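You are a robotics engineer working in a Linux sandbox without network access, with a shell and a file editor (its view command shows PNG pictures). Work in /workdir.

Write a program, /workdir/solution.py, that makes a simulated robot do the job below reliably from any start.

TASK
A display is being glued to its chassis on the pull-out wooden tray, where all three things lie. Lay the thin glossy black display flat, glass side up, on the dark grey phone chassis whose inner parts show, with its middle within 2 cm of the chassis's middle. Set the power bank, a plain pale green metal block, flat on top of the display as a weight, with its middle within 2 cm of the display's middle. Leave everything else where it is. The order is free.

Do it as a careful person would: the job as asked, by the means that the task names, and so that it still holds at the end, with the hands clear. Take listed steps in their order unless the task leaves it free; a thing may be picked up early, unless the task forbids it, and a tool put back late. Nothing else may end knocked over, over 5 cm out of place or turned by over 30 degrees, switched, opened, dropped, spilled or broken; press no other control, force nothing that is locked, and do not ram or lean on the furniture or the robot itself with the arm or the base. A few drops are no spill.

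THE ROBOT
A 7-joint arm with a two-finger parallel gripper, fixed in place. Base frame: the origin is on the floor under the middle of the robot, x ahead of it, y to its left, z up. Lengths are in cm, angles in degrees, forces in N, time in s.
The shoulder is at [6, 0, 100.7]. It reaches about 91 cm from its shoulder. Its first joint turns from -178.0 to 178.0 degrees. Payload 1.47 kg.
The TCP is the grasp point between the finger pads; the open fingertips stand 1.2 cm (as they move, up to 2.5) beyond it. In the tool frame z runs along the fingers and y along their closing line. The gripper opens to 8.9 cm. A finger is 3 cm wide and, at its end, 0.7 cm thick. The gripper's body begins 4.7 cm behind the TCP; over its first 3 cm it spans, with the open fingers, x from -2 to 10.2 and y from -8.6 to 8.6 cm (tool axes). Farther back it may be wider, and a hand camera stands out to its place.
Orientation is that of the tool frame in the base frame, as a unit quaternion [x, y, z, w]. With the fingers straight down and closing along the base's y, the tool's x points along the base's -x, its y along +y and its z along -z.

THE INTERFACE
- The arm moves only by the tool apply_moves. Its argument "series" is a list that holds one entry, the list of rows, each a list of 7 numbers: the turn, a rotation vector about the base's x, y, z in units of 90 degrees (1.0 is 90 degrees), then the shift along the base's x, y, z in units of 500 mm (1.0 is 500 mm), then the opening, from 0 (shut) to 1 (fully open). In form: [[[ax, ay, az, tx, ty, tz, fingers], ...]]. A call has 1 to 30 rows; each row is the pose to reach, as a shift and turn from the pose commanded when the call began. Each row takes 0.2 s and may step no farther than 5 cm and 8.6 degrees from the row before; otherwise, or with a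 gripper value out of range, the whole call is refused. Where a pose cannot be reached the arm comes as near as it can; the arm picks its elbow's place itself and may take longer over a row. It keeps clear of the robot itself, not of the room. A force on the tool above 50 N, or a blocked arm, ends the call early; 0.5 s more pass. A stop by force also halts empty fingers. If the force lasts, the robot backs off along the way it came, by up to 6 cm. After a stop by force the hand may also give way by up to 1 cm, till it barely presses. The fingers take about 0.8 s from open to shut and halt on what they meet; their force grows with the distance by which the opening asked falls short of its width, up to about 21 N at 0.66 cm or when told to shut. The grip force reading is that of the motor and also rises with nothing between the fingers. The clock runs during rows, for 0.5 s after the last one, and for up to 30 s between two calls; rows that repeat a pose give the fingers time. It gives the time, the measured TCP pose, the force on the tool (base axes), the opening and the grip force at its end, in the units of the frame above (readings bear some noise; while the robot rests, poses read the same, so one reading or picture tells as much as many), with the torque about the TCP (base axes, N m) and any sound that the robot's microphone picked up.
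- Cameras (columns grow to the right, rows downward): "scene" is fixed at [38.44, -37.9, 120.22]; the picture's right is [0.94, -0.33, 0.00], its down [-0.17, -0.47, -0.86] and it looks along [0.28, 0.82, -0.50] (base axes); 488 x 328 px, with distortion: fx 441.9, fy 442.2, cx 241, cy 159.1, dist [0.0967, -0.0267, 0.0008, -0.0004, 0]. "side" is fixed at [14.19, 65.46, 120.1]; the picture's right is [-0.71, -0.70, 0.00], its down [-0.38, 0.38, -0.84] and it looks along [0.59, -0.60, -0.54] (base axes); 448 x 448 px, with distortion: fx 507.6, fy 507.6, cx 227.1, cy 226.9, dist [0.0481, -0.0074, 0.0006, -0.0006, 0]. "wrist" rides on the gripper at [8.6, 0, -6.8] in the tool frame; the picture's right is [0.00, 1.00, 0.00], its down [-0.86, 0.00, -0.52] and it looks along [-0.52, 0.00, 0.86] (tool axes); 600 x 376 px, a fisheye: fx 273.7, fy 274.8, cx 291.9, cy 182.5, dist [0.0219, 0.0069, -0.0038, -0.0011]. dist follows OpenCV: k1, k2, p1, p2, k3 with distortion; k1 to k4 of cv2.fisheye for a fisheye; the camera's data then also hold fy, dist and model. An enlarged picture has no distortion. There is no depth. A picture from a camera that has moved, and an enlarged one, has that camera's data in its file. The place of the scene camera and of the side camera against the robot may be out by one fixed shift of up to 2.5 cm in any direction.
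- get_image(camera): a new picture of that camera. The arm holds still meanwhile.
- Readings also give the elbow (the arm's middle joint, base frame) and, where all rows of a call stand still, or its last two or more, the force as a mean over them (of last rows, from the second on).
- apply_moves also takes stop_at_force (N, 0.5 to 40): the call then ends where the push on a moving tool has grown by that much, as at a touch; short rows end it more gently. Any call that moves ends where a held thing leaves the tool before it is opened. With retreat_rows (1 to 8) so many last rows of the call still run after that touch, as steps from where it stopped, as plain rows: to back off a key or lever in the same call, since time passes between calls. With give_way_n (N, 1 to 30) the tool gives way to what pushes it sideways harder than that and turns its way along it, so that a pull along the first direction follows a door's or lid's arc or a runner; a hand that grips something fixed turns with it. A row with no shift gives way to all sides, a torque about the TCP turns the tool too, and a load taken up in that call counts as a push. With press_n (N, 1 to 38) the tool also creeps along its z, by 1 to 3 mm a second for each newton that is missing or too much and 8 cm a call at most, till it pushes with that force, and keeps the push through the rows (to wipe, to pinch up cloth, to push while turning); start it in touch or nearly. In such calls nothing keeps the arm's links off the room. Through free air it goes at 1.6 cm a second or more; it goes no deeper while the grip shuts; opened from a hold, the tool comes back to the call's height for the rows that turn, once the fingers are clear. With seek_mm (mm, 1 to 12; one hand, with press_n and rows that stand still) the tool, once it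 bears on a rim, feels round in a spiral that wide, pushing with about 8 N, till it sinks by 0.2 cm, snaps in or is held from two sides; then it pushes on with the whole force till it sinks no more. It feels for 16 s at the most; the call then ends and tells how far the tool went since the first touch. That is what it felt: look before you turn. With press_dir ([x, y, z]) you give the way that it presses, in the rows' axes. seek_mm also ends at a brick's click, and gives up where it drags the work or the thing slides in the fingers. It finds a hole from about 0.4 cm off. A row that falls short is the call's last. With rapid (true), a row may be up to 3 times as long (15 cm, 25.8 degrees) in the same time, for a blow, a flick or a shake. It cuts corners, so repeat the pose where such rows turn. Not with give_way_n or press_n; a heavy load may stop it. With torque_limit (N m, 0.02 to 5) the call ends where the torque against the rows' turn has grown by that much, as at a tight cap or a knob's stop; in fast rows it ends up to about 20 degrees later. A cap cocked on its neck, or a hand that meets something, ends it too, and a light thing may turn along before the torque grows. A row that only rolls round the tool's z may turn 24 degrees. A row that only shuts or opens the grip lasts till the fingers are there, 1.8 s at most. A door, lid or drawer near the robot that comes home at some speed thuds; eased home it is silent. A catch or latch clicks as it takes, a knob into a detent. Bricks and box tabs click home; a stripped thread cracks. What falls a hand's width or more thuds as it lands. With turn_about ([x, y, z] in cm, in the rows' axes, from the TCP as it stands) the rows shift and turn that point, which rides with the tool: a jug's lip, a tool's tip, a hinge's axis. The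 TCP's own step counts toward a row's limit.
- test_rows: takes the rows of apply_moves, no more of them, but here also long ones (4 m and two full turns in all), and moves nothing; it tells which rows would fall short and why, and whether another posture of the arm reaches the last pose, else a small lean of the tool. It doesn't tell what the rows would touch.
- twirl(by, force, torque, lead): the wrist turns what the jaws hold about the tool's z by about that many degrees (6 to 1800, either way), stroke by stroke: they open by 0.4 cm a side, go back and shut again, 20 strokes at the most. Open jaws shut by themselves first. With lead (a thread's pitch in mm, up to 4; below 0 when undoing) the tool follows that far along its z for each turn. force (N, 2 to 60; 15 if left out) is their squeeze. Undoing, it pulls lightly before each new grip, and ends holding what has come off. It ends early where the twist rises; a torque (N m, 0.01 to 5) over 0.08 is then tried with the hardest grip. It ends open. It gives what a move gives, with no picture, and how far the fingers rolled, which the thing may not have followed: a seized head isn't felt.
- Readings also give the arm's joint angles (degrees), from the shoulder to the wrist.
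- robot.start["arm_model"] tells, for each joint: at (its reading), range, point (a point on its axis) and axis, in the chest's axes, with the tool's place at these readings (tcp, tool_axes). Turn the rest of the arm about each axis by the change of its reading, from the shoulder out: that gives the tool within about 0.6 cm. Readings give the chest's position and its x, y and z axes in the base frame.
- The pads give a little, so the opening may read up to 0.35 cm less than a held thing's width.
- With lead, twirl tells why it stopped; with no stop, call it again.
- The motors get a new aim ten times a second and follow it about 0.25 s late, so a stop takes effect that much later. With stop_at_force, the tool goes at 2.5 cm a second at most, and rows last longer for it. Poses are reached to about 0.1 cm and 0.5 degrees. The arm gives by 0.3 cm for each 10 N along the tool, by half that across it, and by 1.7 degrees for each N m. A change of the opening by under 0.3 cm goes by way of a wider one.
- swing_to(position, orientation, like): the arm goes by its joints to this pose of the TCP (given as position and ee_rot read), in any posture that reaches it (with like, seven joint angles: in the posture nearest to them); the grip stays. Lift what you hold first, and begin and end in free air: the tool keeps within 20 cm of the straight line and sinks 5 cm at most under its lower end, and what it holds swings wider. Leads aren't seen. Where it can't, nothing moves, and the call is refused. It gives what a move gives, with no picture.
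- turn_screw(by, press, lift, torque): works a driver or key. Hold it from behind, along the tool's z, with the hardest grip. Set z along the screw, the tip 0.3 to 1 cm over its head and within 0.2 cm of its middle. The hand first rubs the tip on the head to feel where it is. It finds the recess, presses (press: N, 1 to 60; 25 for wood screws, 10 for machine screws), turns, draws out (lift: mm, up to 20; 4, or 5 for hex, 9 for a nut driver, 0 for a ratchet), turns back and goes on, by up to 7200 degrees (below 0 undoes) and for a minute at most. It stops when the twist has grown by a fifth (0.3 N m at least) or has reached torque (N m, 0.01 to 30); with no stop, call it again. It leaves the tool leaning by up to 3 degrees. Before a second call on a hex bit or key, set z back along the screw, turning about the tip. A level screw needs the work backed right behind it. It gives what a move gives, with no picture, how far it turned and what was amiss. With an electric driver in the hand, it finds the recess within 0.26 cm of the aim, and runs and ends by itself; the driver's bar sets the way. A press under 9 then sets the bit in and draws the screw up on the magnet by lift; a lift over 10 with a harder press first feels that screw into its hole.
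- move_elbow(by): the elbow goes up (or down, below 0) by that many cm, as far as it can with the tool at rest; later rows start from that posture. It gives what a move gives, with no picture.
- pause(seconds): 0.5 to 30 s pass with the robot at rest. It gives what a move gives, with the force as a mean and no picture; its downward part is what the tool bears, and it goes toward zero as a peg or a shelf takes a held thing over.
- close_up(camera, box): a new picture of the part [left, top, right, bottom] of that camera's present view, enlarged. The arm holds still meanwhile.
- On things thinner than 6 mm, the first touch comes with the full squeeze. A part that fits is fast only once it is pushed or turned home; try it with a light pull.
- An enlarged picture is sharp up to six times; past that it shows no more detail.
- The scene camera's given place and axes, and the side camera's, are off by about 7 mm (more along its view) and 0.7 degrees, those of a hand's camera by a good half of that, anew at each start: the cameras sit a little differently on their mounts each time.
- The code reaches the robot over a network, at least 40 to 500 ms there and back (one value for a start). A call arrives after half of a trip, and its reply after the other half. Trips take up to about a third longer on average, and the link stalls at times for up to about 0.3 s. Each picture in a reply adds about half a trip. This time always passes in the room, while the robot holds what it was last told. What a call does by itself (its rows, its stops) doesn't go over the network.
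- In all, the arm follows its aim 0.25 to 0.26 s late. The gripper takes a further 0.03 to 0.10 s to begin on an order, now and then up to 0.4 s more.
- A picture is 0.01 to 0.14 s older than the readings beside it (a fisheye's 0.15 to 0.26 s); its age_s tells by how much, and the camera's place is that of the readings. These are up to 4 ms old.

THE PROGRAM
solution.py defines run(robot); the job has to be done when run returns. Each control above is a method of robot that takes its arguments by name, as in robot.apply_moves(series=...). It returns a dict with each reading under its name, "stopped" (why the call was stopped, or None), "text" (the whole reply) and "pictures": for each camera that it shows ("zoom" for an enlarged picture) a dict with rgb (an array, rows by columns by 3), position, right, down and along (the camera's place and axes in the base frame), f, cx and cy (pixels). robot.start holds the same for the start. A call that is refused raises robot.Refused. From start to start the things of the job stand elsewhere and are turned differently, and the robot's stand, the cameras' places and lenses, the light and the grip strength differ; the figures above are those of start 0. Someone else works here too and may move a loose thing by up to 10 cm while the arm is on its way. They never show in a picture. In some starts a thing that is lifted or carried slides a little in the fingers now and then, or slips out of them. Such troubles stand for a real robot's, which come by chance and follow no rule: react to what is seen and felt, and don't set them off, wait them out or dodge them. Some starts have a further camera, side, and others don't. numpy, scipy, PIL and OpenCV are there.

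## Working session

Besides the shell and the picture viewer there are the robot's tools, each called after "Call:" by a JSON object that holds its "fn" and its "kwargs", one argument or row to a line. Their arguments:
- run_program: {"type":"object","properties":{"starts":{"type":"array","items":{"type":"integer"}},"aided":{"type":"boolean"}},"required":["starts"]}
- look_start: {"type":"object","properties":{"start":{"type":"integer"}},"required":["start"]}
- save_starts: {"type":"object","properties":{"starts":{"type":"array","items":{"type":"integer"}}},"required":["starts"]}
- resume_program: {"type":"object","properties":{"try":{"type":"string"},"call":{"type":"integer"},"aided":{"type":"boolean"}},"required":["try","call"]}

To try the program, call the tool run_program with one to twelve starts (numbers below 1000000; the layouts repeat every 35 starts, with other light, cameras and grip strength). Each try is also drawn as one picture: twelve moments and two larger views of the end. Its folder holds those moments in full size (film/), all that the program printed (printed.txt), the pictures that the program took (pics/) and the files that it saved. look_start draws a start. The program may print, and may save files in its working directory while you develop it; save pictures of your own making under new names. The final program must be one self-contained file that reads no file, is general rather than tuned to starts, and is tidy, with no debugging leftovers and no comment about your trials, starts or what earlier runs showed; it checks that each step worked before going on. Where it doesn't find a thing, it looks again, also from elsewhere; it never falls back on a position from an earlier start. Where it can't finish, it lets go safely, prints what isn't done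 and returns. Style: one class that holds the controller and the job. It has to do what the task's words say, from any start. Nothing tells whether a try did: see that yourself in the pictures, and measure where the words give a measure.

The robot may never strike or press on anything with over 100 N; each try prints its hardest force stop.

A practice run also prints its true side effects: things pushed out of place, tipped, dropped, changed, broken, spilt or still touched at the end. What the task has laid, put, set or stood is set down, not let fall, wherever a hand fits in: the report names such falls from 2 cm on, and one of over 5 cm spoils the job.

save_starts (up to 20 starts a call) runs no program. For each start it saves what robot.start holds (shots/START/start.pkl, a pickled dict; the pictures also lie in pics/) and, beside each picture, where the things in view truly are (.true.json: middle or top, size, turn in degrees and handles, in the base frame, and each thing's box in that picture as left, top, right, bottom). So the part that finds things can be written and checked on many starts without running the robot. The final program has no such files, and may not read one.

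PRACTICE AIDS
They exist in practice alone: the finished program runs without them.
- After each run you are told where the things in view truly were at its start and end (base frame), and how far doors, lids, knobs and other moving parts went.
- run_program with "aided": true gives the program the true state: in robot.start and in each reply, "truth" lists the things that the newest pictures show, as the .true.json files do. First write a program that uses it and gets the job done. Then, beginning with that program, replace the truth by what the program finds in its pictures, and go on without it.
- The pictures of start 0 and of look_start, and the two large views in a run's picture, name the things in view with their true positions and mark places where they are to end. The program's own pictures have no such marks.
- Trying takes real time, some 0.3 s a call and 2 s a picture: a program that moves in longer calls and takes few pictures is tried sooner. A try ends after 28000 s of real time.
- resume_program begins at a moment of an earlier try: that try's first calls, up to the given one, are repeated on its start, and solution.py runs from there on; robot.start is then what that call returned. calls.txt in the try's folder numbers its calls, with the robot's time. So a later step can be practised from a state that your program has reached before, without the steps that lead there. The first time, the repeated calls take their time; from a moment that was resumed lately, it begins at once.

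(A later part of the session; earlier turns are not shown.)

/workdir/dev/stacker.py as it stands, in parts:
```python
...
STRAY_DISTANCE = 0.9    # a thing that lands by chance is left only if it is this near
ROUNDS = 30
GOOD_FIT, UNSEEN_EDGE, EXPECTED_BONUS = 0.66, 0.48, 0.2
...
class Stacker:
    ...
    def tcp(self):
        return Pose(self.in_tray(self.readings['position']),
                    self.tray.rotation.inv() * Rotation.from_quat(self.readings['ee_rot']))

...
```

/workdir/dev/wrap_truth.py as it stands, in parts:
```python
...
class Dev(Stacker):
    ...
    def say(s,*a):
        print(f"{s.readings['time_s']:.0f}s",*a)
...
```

View /workdir/runs/026_start22/film.png

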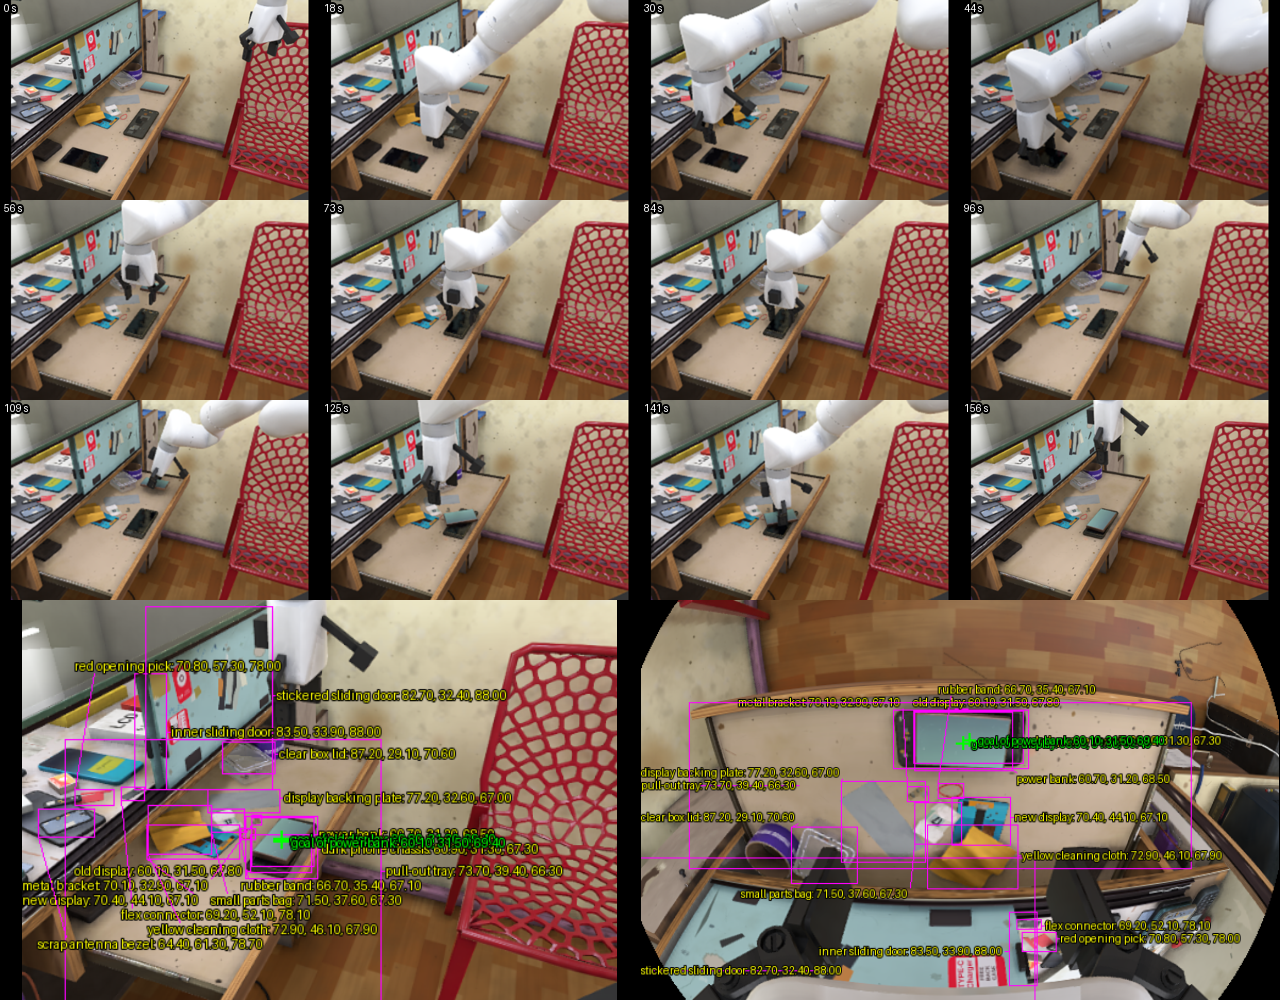

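Call:
{"fn": "run_program", "kwargs": {
  "starts": [30,31,32,33,34]
}}

```text
start 30: the program ran to its end; ended at 103 s after 50 calls; force stops 0; side effects: none; picture: runs/027_start30/film.png
truly, at the start (base frame, cm): old display middle [44.5, 47.3, 67.1], turned -45.0 degrees; dark phone chassis middle [46.7, 31.1, 67.3], turned 45.0 degrees; power bank middle [62.5, 16.0, 67.5], turned -45.0 degrees; stickered sliding door middle [68.6, 32.4, 88.0], slid to 0.0 (shut 27.0, open 0.0); inner sliding door middle [69.3, 33.8, 88.0], slid to 0.0 (shut 36.0, open 0.0); metal bracket middle [56.0, 32.9, 67.1], turned -100.0 degrees; camera module middle [71.5, 27.1, 67.6], turned -15.0 degrees; clear box lid middle [73.1, 29.1, 70.6], turned -76.0 degrees; display backing plate middle [63.0, 32.6, 67.0], turned -15.0 degrees; camera module middle [70.3, 29.8, 67.6], turned -45.0 degrees; rubber band middle [52.6, 35.4, 67.1]; clear parts box middle [73.1, 29.1, 68.7], turned -76.0 degrees; packing tape roll middle [79.7, 22.4, 69.2], turned -55.0 degrees; small parts bag middle [57.5, 37.7, 67.3]; pull-out tray middle [59.6, 39.4, 66.3], slid to 20.0 (shut 0.0, open 20.0); new display middle [56.3, 44.1, 67.1], turned -52.0 degrees
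truly, at the end (base frame, cm): old display middle [46.9, 31.1, 67.8], turned 45.0 degrees; dark phone chassis middle [46.7, 31.1, 67.3], turned 45.0 degrees; power bank middle [47.1, 31.0, 68.5], turned 45.0 degrees; stickered sliding door middle [68.6, 32.4, 88.0], slid to 0.0 (shut 27.0, open 0.0); inner sliding door middle [69.3, 33.8, 88.0], slid to 0.0 (shut 36.0, open 0.0); rubber band middle [52.6, 35.4, 67.1]; metal bracket middle [56.0, 32.9, 67.1], turned -100.0 degrees; flex connector middle [55.1, 52.1, 78.1], turned 34.0 degrees; small parts bag middle [57.4, 37.7, 67.3]; new display middle [56.3, 44.1, 67.1], turned -52.0 degrees; display backing plate middle [63.0, 32.6, 67.0], turned -15.0 degrees; pull-out tray middle [59.6, 39.4, 66.3], slid to 20.0 (shut 0.0, open 20.0); yellow cleaning cloth middle [58.7, 46.1, 67.9]; red opening pick middle [56.7, 57.3, 78.0], turned -8.0 degrees; scrap antenna bezel middle [50.3, 61.3, 78.7], turned -162.0 degrees; camera module middle [70.3, 29.8, 67.6], turned -45.0 degrees
truly, parts that move: stickered sliding door slides from 270 (shut) to 0 (open) mm: 0 at the start, 0 to 0 on the way, 0 at the end; inner sliding door slides from 360 (shut) to 0 (open) mm: 0 at the start, 0 to 0 on the way, 0 at the end; pull-out tray slides from 0 (shut) to 200 (open) mm: 200 at the start, 200 to 200 on the way, 200 at the end; switch board rocker turns from -9 (shut) to 9 (open) degrees: -9 at the start, -9 to -9 on the way, -9 at the end
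Done: the display lies on the chassis, with the power bank on top.

start 31: the program ran to its end; ended at 181 s after 86 calls; force stops 0; side effects: none; picture: runs/027_start31/film.png
truly, at the start (base frame, cm): old display middle [46.9, 50.8, 67.1], turned -45.0 degrees; dark phone chassis middle [54.6, 38.8, 67.3], turned 39.0 degrees; power bank middle [75.6, 17.1, 67.5], turned -45.0 degrees; stickered sliding door middle [79.2, 36.0, 88.0], slid to 0.0 (shut 27.0, open 0.0)
truly, at the end (base frame, cm): old display middle [54.6, 38.8, 67.8], turned 40.0 degrees; dark phone chassis middle [54.6, 38.8, 67.3], turned 39.0 degrees; power bank middle [54.7, 38.9, 68.5], turned 40.0 degrees; stickered sliding door middle [79.2, 36.0, 88.0], slid to 0.0 (shut 27.0, open 0.0); inner sliding door middle [79.9, 37.4, 88.0], slid to 0.0 (shut 36.0, open 0.0); rubber band middle [63.2, 39.0, 67.1]; metal bracket middle [66.6, 36.5, 67.1], turned -100.0 degrees; flex connector middle [65.7, 55.6, 78.1], turned 35.0 degrees; small parts bag middle [68.0, 41.2, 67.3]; new display middle [66.9, 47.7, 67.1], turned -52.0 degrees; display backing plate middle [73.6, 36.2, 67.0], turned -15.0 degrees; pull-out tray middle [70.2, 43.0, 66.3], slid to 19.99 (shut 0.0, open 20.0); yellow cleaning cloth middle [69.3, 49.7, 67.9]; red opening pick middle [67.3, 60.9, 78.0], turned -8.0 degrees; scrap antenna bezel middle [60.9, 64.9, 78.7], turned -162.0 degrees; camera module middle [80.9, 33.4, 67.6], turned -45.0 degrees
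truly, parts that move: stickered sliding door slides from 270 (shut) to 0 (open) mm: 0 at the start, 0 to 0 on the way, 0 at the end; inner sliding door slides from 360 (shut) to 0 (open) mm: 0 at the start, 0 to 0 on the way, 0 at the end; pull-out tray slides from 0 (shut) to 200 (open) mm: 200 at the start, 199.9 to 200 on the way, 199.9 at the end; switch board rocker turns from -9 (shut) to 9 (open) degrees: -9 at the start, -9 to -9 on the way, -9 at the end
Trouble: the display slipped out of the fingers.
Trouble: the display slipped out of the fingers.
Done: the display lies on the chassis, with the power bank on top.

start 32: the program ran to its end; ended at 231 s after 108 calls; force stops 0; side effects: none; picture: runs/027_start32/film.png
truly, at the start (base frame, cm): old display middle [38.0, 47.4, 67.1], turned -45.0 degrees; dark phone chassis middle [46.7, 31.1, 67.3], turned 45.0 degrees; power bank middle [63.1, 18.2, 67.5], turned -45.0 degrees
truly, at the end (base frame, cm): old display middle [46.5, 30.9, 67.8], turned 45.0 degrees; dark phone chassis middle [46.7, 31.1, 67.3], turned 45.0 degrees; power bank middle [46.4, 30.6, 68.5], turned 43.0 degrees; stickered sliding door middle [68.6, 32.4, 88.0], slid to 0.0 (shut 27.0, open 0.0); inner sliding door middle [69.3, 33.8, 88.0], slid to 0.0 (shut 36.0, open 0.0); rubber band middle [52.6, 35.4, 67.1]; metal bracket middle [56.0, 32.9, 67.1], turned -100.0 degrees; small parts bag middle [57.3, 37.6, 67.3]; flex connector middle [55.1, 52.1, 78.1], turned 35.0 degrees; display backing plate middle [63.0, 32.6, 67.0], turned -15.0 degrees; new display middle [56.2, 44.1, 67.1], turned -52.0 degrees; pull-out tray middle [59.6, 39.4, 66.3], slid to 20.0 (shut 0.0, open 20.0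); yellow cleaning cloth middle [58.7, 46.1, 67.9]; red opening pick middle [56.7, 57.3, 78.0], turned -8.0 degrees; camera module middle [70.3, 29.9, 67.6], turned -45.0 degrees; clear box lid middle [73.0, 29.1, 70.6], turned -76.0 degrees
truly, parts that move: stickered sliding door slides from 270 (shut) to 0 (open) mm: 0 at the start, 0 to 0 on the way, 0 at the end; inner sliding door slides from 360 (shut) to 0 (open) mm: 0 at the start, 0 to 0 on the way, 0 at the end; pull-out tray slides from 0 (shut) to 200 (open) mm: 200 at the start, 200 to 200 on the way, 200 at the end; switch board rocker turns from -9 (shut) to 9 (open) degrees: -9 at the start, -9 to -9 on the way, -9 at the end
Trouble: the display slipped out of the fingers.
Trouble: the display slipped out of the fingers.
Trouble: the power bank slipped out of the fingers.
Trouble: the power bank slipped out of the fingers.
Done: the display lies on the chassis, with the power bank on top.

start 33: the program ran to its end; ended at 474 s after 208 calls; force stops 0; side effects: none; picture: runs/027_start33/film.png
truly, at the start (base frame, cm): old display middle [42.0, 56.6, 67.1], turned -45.0 degrees; dark phone chassis middle [42.3, 41.5, 67.3], turned -128.0 degrees; power bank middle [72.4, 15.3, 67.5], turned -45.0 degrees; rubber band middle [56.1, 39.0, 67.1]; metal bracket middle [59.5, 36.5, 67.1], turned -100.0 degrees; stickered sliding door middle [72.1, 36.0, 88.0], slid to 0.0 (shut 27.0, open 0.0); inner sliding door middle [72.9, 37.4, 88.0], slid to 0.0 (shut 36.0, open 0.0); small parts bag middle [61.0, 41.3, 67.3]; display backing plate middle [66.5, 36.2, 67.0], turned -15.0 degrees; pull-out tray middle [63.1, 43.0, 66.3], slid to 20.0 (shut 0.0, open 20.0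); new display middle [59.8, 47.6, 67.1], turned -52.0 degrees; clear box lid middle [76.6, 32.7, 70.6], turned -76.0 degrees; flex connector middle [58.6, 55.6, 78.1], turned 35.0 degrees; yellow cleaning cloth middle [62.3, 49.7, 67.9]; clear parts box middle [76.6, 32.7, 68.7], turned -76.0 degrees
truly, at the end (base frame, cm): old display middle [42.7, 41.7, 67.8], turned 51.0 degrees; dark phone chassis middle [42.3, 41.5, 67.3], turned -128.0 degrees; power bank middle [42.8, 41.9, 68.5], turned 51.0 degrees; stickered sliding door middle [72.1, 36.0, 88.0], slid to 0.0 (shut 27.0, open 0.0); inner sliding door middle [72.9, 37.4, 88.0], slid to 0.0 (shut 36.0, open 0.0); rubber band middle [56.1, 39.0, 67.1]; metal bracket middle [59.5, 36.5, 67.1], turned -100.0 degrees; small parts bag middle [60.8, 41.1, 67.3]; flex connector middle [58.6, 55.6, 78.1], turned 35.0 degrees; display backing plate middle [66.5, 36.2, 67.0], turned -15.0 degrees; pull-out tray middle [63.1, 43.0, 66.3], slid to 20.0 (shut 0.0, open 20.0); new display middle [59.8, 47.6, 67.1], turned -52.0 degrees; yellow cleaning cloth middle [62.3, 49.7, 67.9]; red opening pick middle [60.2, 60.9, 78.0], turned -8.0 degrees; clear box lid middle [76.6, 32.7, 70.6], turned -76.0 degrees; scrap antenna bezel middle [53.8, 64.9, 78.7], turned -162.0 degrees
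truly, parts that move: stickered sliding door slides from 270 (shut) to 0 (open) mm: 0 at the start, 0 to 0 on the way, 0 at the end; inner sliding door slides from 360 (shut) to 0 (open) mm: 0 at the start, 0 to 0 on the way, 0 at the end; pull-out tray slides from 0 (shut) to 200 (open) mm: 200 at the start, 200 to 200 on the way, 200 at the end; switch board rocker turns from -9 (shut) to 9 (open) degrees: -9 at the start, -9 to -9 on the way, -9 at the end; grey wicket flap turns from 0 (shut) to 88 (open) degrees: 0 at the start, 0 to 0 on the way, 0 at the end
Trouble: a finger found no room beside the display.
Trouble: a finger found no room beside the display.
Trouble: a finger found no room beside the display.
Trouble: a finger found no room beside the display.
Trouble: a finger found no room beside the display.
Trouble: a finger found no room beside the display.
Trouble: a finger found no room beside the display.
Trouble: a finger found no room beside the display.
Trouble: a finger found no room beside the display.
Trouble: a finger found no room beside the display.
Trouble: a finger found no room beside the display.
Trouble: a finger found no room beside the display.
Trouble: the display slipped out of the fingers.
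Trouble: the power bank slipped out of the fingers.
Done: the display lies on the chassis, with the power bank on top.

start 34: the program ran to its end; ended at 101 s after 50 calls; force stops 0; side effects: none; picture: runs/027_start34/film.png
truly, at the start (base frame, cm): old display middle [45.0, 52.7, 67.1], turned -45.0 degrees; dark phone chassis middle [57.3, 34.7, 67.3], turned 45.0 degrees; power bank middle [80.0, 14.9, 67.5], turned -45.0 degrees; switch board rocker middle [43.0, 75.5, 71.5], turned to -9.0 degrees (shut -9.0, open 9.0); keypad phone middle [45.1, 80.5, 78.7], turned -41.0 degrees; scrap antenna bezel middle [60.9, 64.9, 78.7], turned -162.0 degrees; silver phone chassis middle [52.5, 77.2, 80.2], turned -44.0 degrees
truly, at the end (base frame, cm): old display middle [57.4, 34.9, 67.8], turned 45.0 degrees; dark phone chassis middle [57.3, 34.7, 67.3], turned 45.0 degrees; power bank middle [57.5, 34.8, 68.5], turned 46.0 degrees; stickered sliding door middle [79.2, 36.0, 88.0], slid to 0.0 (shut 27.0, open 0.0); inner sliding door middle [79.9, 37.4, 88.0], slid to 0.0 (shut 36.0, open 0.0); rubber band middle [63.2, 39.0, 67.1]; metal bracket middle [66.6, 36.5, 67.1], turned -100.0 degrees; small parts bag middle [68.0, 41.2, 67.3]; flex connector middle [65.7, 55.6, 78.1], turned 35.0 degrees; display backing plate middle [73.6, 36.2, 67.0], turned -15.0 degrees; pull-out tray middle [70.2, 43.0, 66.3], slid to 20.0 (shut 0.0, open 20.0); new display middle [66.8, 47.6, 67.1], turned -52.0 degrees; yellow cleaning cloth middle [69.3, 49.7, 67.9]; clear box lid middle [83.6, 32.7, 70.6], turned -76.0 degrees; camera module middle [80.9, 33.4, 67.6], turned -45.0 degrees; red opening pick middle [67.3, 60.9, 78.0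], turned -8.0 degrees
truly, parts that move: switch board rocker turns from -9 (shut) to 9 (open) degrees: -9 at the start, -9 to -9 on the way, -9 at the end; stickered sliding door slides from 270 (shut) to 0 (open) mm: 0 at the start, 0 to 0 on the way, 0 at the end; inner sliding door slides from 360 (shut) to 0 (open) mm: 0 at the start, 0 to 0 on the way, 0 at the end; pull-out tray slides from 0 (shut) to 200 (open) mm: 200 at the start, 200 to 200 on the way, 200 at the end; grey wicket flap turns from 0 (shut) to 88 (open) degrees: 0 at the start, 0 to 0 on the way, 0 at the end
Done: the display lies on the chassis, with the power bank on top.
```

View /workdir/runs/027_start33/film.png

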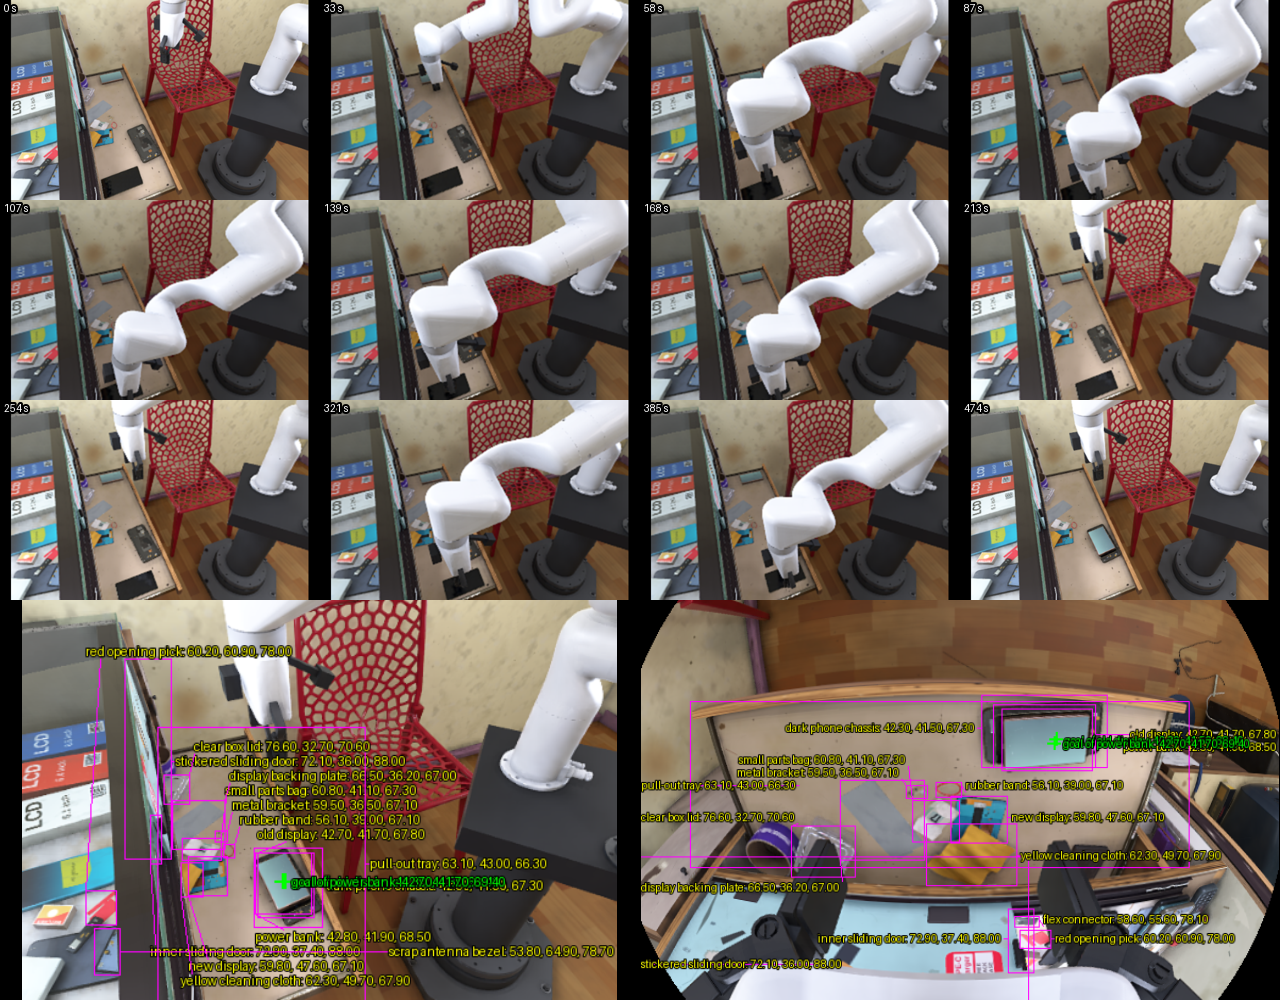

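```bash
cd /workdir/runs/027_start33; head -50 calls.txt | tr '\n' ';'; python - <<'E'
import cv2,glob,numpy as np
f=sorted(glob.glob('pics/*_wrist.png')); print([x[5:8] for x in f])
f=f[2:10]
ims=[cv2.imread(x) for x in f]
cv2.imwrite('/workdir/dev/v.png',np.vstack([np.hstack(ims[i:i+2]) for i in range(0,8,2)]))
E
```

```text
1 0.1 s get_image;2 9.3 s swing_to;3 9.4 s get_image;4 13.6 s swing_to;5 13.7 s get_image;6 18.7 s swing_to;7 18.8 s get_image;8 25.0 s apply_moves;9 25.1 s get_image;10 28.9 s apply_moves;11 29.0 s get_image;12 33.1 s apply_moves;13 34.4 s apply_moves;14 34.5 s get_image;15 36.6 s apply_moves;16 40.3 s swing_to;17 41.3 s apply_moves;18 41.4 s get_image;19 44.5 s apply_moves;20 44.6 s get_image;21 50.4 s apply_moves;22 50.5 s get_image;23 55.3 s apply_moves;24 55.4 s get_image;25 58.0 s apply_moves;26 59.4 s apply_moves;27 59.5 s get_image;28 64.1 s apply_moves;29 64.2 s get_image;30 66.6 s apply_moves;31 68.3 s apply_moves;32 70.1 s apply_moves;33 73.1 s apply_moves;34 73.2 s get_image;35 79.2 s apply_moves;36 79.3 s get_image;37 84.2 s apply_moves;38 84.2 s get_image;39 87.0 s apply_moves;40 88.7 s apply_moves;41 90.5 s apply_moves;42 93.5 s apply_moves;43 93.6 s get_image;44 99.6 s apply_moves;45 99.7 s get_image;46 104.5 s apply_moves;47 104.5 s get_image;48 107.0 s apply_moves;49 108.6 s apply_moves;50 110.4 s apply_moves;['000', '001', '004', '006', '009', '012', '014', '018', '023', '025', '028', '030', '034', '037', '043', '046', '048', '055', '058', '060', '067', '076', '079', '081', '087', '090', '092', '098', '101', '103', '109', '118', '120', '122', '128', '131', '133', '139', '141', '143', '149', '157', '160', '162', '167', '170', '172', '177', '180', '182', '187', '195', '197', '200', '212', '214', '216', '227', '229', '231', '240',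 '246']
```

View /workdir/dev/v.png

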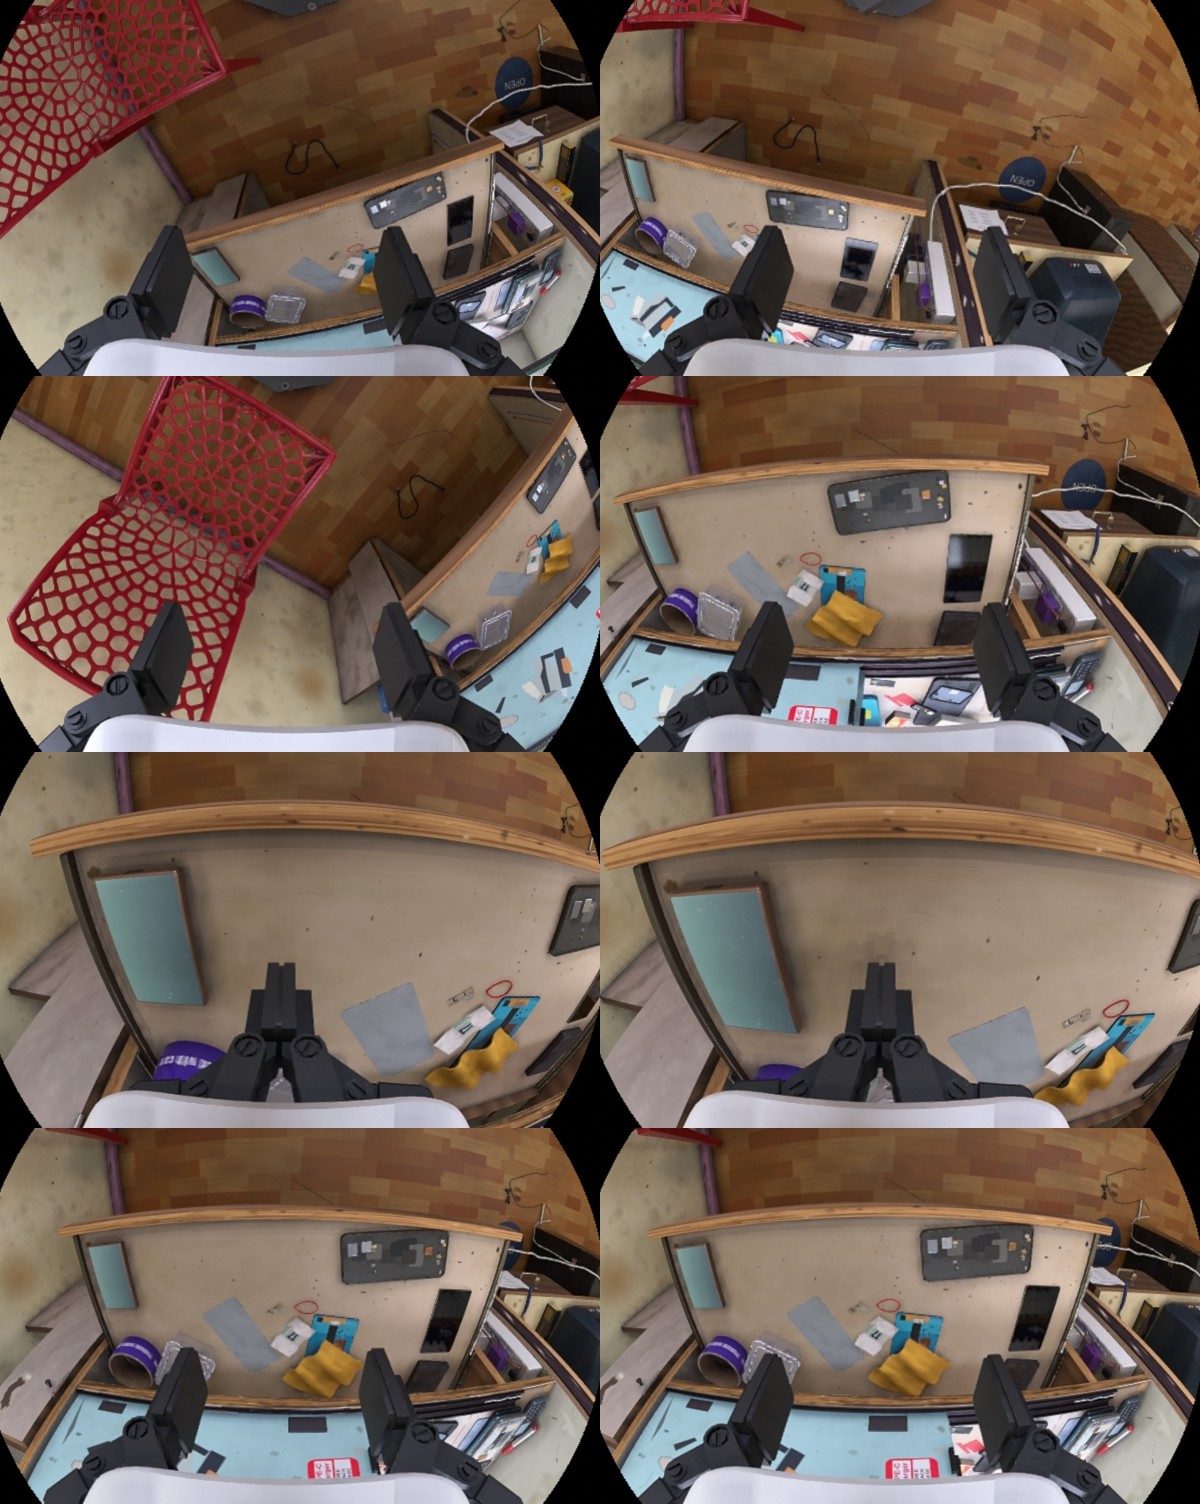

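```bash
cd /workdir/runs/027_start33; python - <<'E'
import cv2,glob,numpy as np
ims=[cv2.imread(f'pics/{x}_wrist.png') for x in ('028','034','037','048','060','092')]
cv2.imwrite('/workdir/dev/v.png',np.vstack([np.hstack(ims[i:i+2]) for i in range(0,6,2)]))
E
cd /workdir/dev; cp stacker.py stacker_027.py; sed -e 's/^ROUNDS = 30/ROUNDS = 4/' stacker.py > ../solution.py; cat wrap_truth.py >> ../solution.py; cat >> ../solution.py <<'E'
_mv=Dev.move
def mv(s,pose,opening=None,step=3.0,**k):
    r=_mv(s,pose,opening,step,**k)
    if k and (r or pose.position[2]<3): s.say('   guarded',s.tcp.position.round(2),'base z',s.readings['position'][2],np.round(s.readings['joint angles']).tolist(),s.readings['wrist_force'],r,'level',s.tray.position[2].round(2))
    return r
Dev.move=mv
E
```

```text
(no output)
```

View /workdir/dev/v.png

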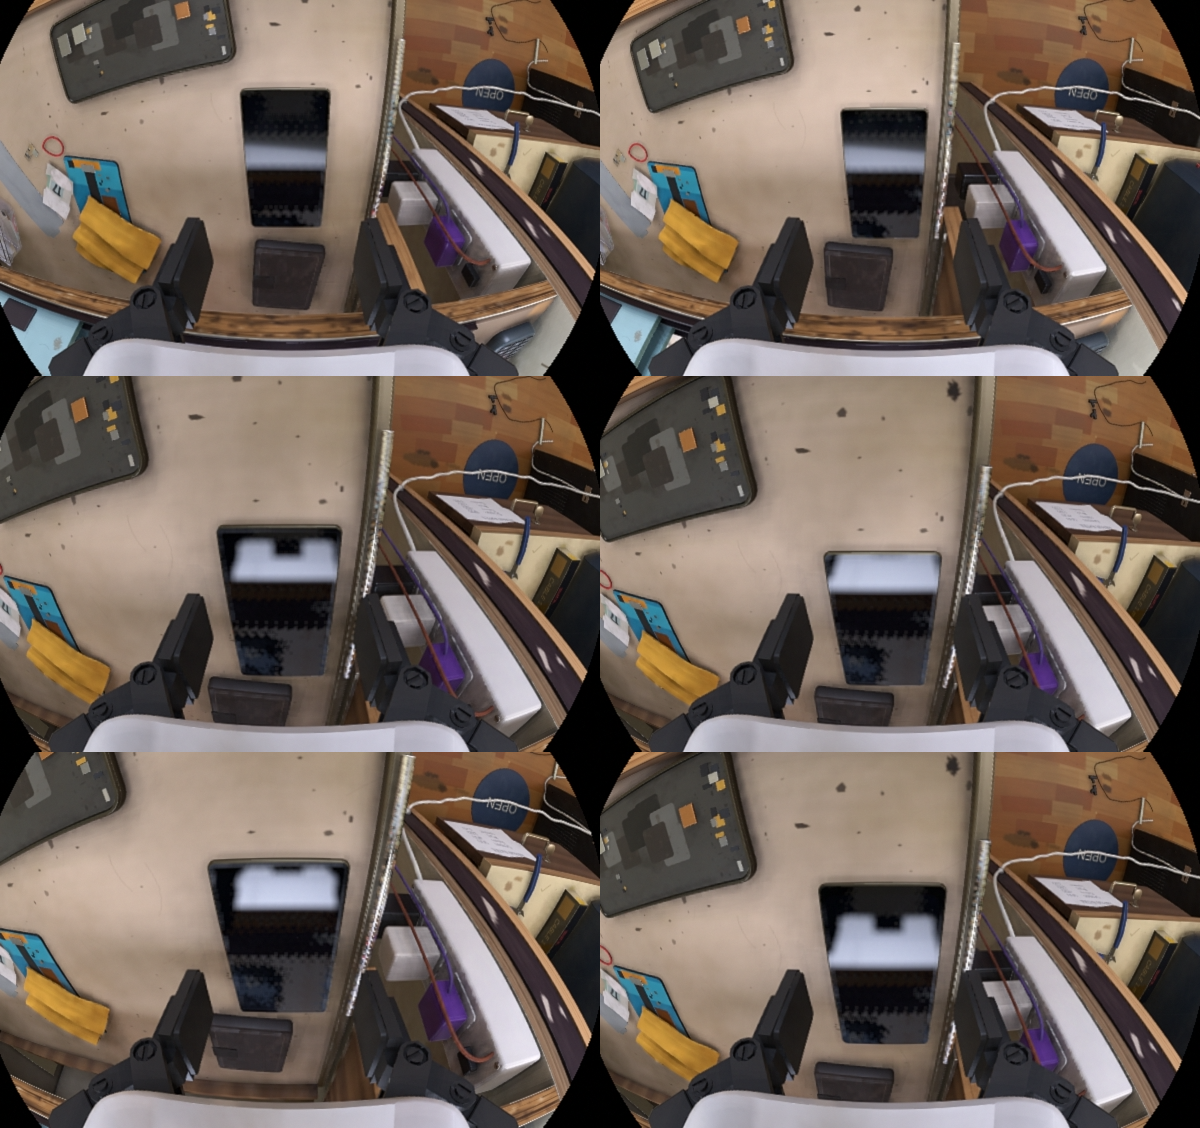

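Call:
{"fn": "run_program", "kwargs": {
  "starts": [33],
  "aided": true
}}

```text
start 33: the program ran to its end; ended at 160 s after 77 calls; force stops 0; side effects: none; picture: runs/028_start33/film.png
truly, at the start (base frame, cm): old display middle [42.0, 56.6, 67.1], turned -45.0 degrees; dark phone chassis middle [42.3, 41.5, 67.3], turned -128.0 degrees; power bank middle [72.4, 15.3, 67.5], turned -45.0 degrees; rubber band middle [56.1, 39.0, 67.1]; metal bracket middle [59.5, 36.5, 67.1], turned -100.0 degrees; stickered sliding door middle [72.1, 36.0, 88.0], slid to 0.0 (shut 27.0, open 0.0); inner sliding door middle [72.9, 37.4, 88.0], slid to 0.0 (shut 36.0, open 0.0); small parts bag middle [61.0, 41.3, 67.3]; display backing plate middle [66.5, 36.2, 67.0], turned -15.0 degrees; pull-out tray middle [63.1, 43.0, 66.3], slid to 20.0 (shut 0.0, open 20.0); new display middle [59.8, 47.6, 67.1], turned -52.0 degrees; clear box lid middle [76.6, 32.7, 70.6], turned -76.0 degrees; flex connector middle [58.6, 55.6, 78.1], turned 35.0 degrees; yellow cleaning cloth middle [62.3, 49.7, 67.9]; clear parts box middle [76.6, 32.7, 68.7], turned -76.0 degrees
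truly, at the end (base frame, cm): old display middle [42.2, 41.4, 67.8], turned 52.0 degrees; dark phone chassis middle [42.2, 41.4, 67.3], turned -128.0 degrees; power bank middle [72.4, 15.3, 67.5], turned -45.0 degrees; stickered sliding door middle [72.1, 36.0, 88.0], slid to 0.0 (shut 27.0, open 0.0); inner sliding door middle [72.9, 37.4, 88.0], slid to 0.0 (shut 36.0, open 0.0); rubber band middle [56.1, 39.0, 67.1]; metal bracket middle [59.5, 36.5, 67.1], turned -100.0 degrees; flex connector middle [58.6, 55.6, 78.1], turned 35.0 degrees; small parts bag middle [60.9, 41.2, 67.3]; display backing plate middle [66.5, 36.2, 67.0], turned -15.0 degrees; new display middle [59.8, 47.6, 67.1], turned -52.0 degrees; pull-out tray middle [63.1, 43.0, 66.3], slid to 20.0 (shut 0.0, open 20.0); yellow cleaning cloth middle [62.3, 49.7, 67.9]; red opening pick middle [60.2, 60.9, 78.0], turned -8.0 degrees; clear box lid middle [76.6, 32.7, 70.6], turned -76.0 degrees; scrap antenna bezel middle [53.8, 64.9, 78.7], turned -162.0 degrees
truly, parts that move: stickered sliding door slides from 270 (shut) to 0 (open) mm: 0 at the start, 0 to 0 on the way, 0 at the end; inner sliding door slides from 360 (shut) to 0 (open) mm: 0 at the start, 0 to 0 on the way, 0 at the end; pull-out tray slides from 0 (shut) to 200 (open) mm: 200 at the start, 200 to 200 on the way, 200 at the end; switch board rocker turns from -9 (shut) to 9 (open) degrees: -9 at the start, -9 to -9 on the way, -9 at the end
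33s    guarded [  6.97 -15.9    2.45] base z 69.45 [-126.0, -68.0, 131.0, 80.0, 56.0, 58.0, 127.0] [0.6, -0.6, 0.1] True level 67.0
59s    guarded [13.36 21.63  1.84] base z 68.83 [80.0, 65.0, -33.0, 73.0, 38.0, 53.0, 174.0] [-0.8, -0.3, -0.1] True level 66.99
62s grasp disp [15.0, 21.6, 0.0] 0 [-1.6, 0.0, 0.2, 0.0] lvl 0.01 op 6.2 F 16.5
Trouble: the display slipped out of the fingers.
65s    op 5.29 z 4.0 stopped in row 7: the held thing left the tool; th
86s    guarded [11.95 21.96  1.88] base z 68.87 [82.0, 62.0, -33.0, 78.0, 39.0, 51.0, 173.0] [-0.2, 0.5, 1.0] True level 66.99
88s grasp disp [12.0, 21.9, 0.0] 0 [0.0, 0.0, 0.2, 0.0] lvl 0.05 op 6.18 F 17.4
Trouble: the display slipped out of the fingers.
92s    op 5.27 z 4.2 stopped in row 13: the held thing left the tool; t
111s drag display
118s    guarded [15.79 21.24  3.1 ] base z 70.09 [83.0, 60.0, -30.0, 86.0, 42.0, 29.0, 169.0] [0.1, -1.2, 0.0] True level 66.99
140s    guarded [11.27 19.2   1.85] base z 68.84 [74.0, 57.0, -23.0, 84.0, 27.0, 45.0, 116.0] [0.0, 0.4, 0.6] True level 66.99
144s grasp disp [12.5, 21.1, 0.0] 59 [-2.3, 0.0, 0.2, 0.0] lvl 0.02 op 6.21 F 19.5
153s    guarded [4.62 8.3  2.81] base z 69.8 [61.0, 42.0, -16.0, 107.0, 20.0, 33.0, 70.0] [-0.5, -1.3, -0.4] True level 66.99
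Not done: the power bank is not on the display.
160s RESULT d-c [0.  0.  0.5] b-d [ 30.2 -26.1  -0.3] tilt [0, 0] level 66.99 range -0.5 cpu 32
```

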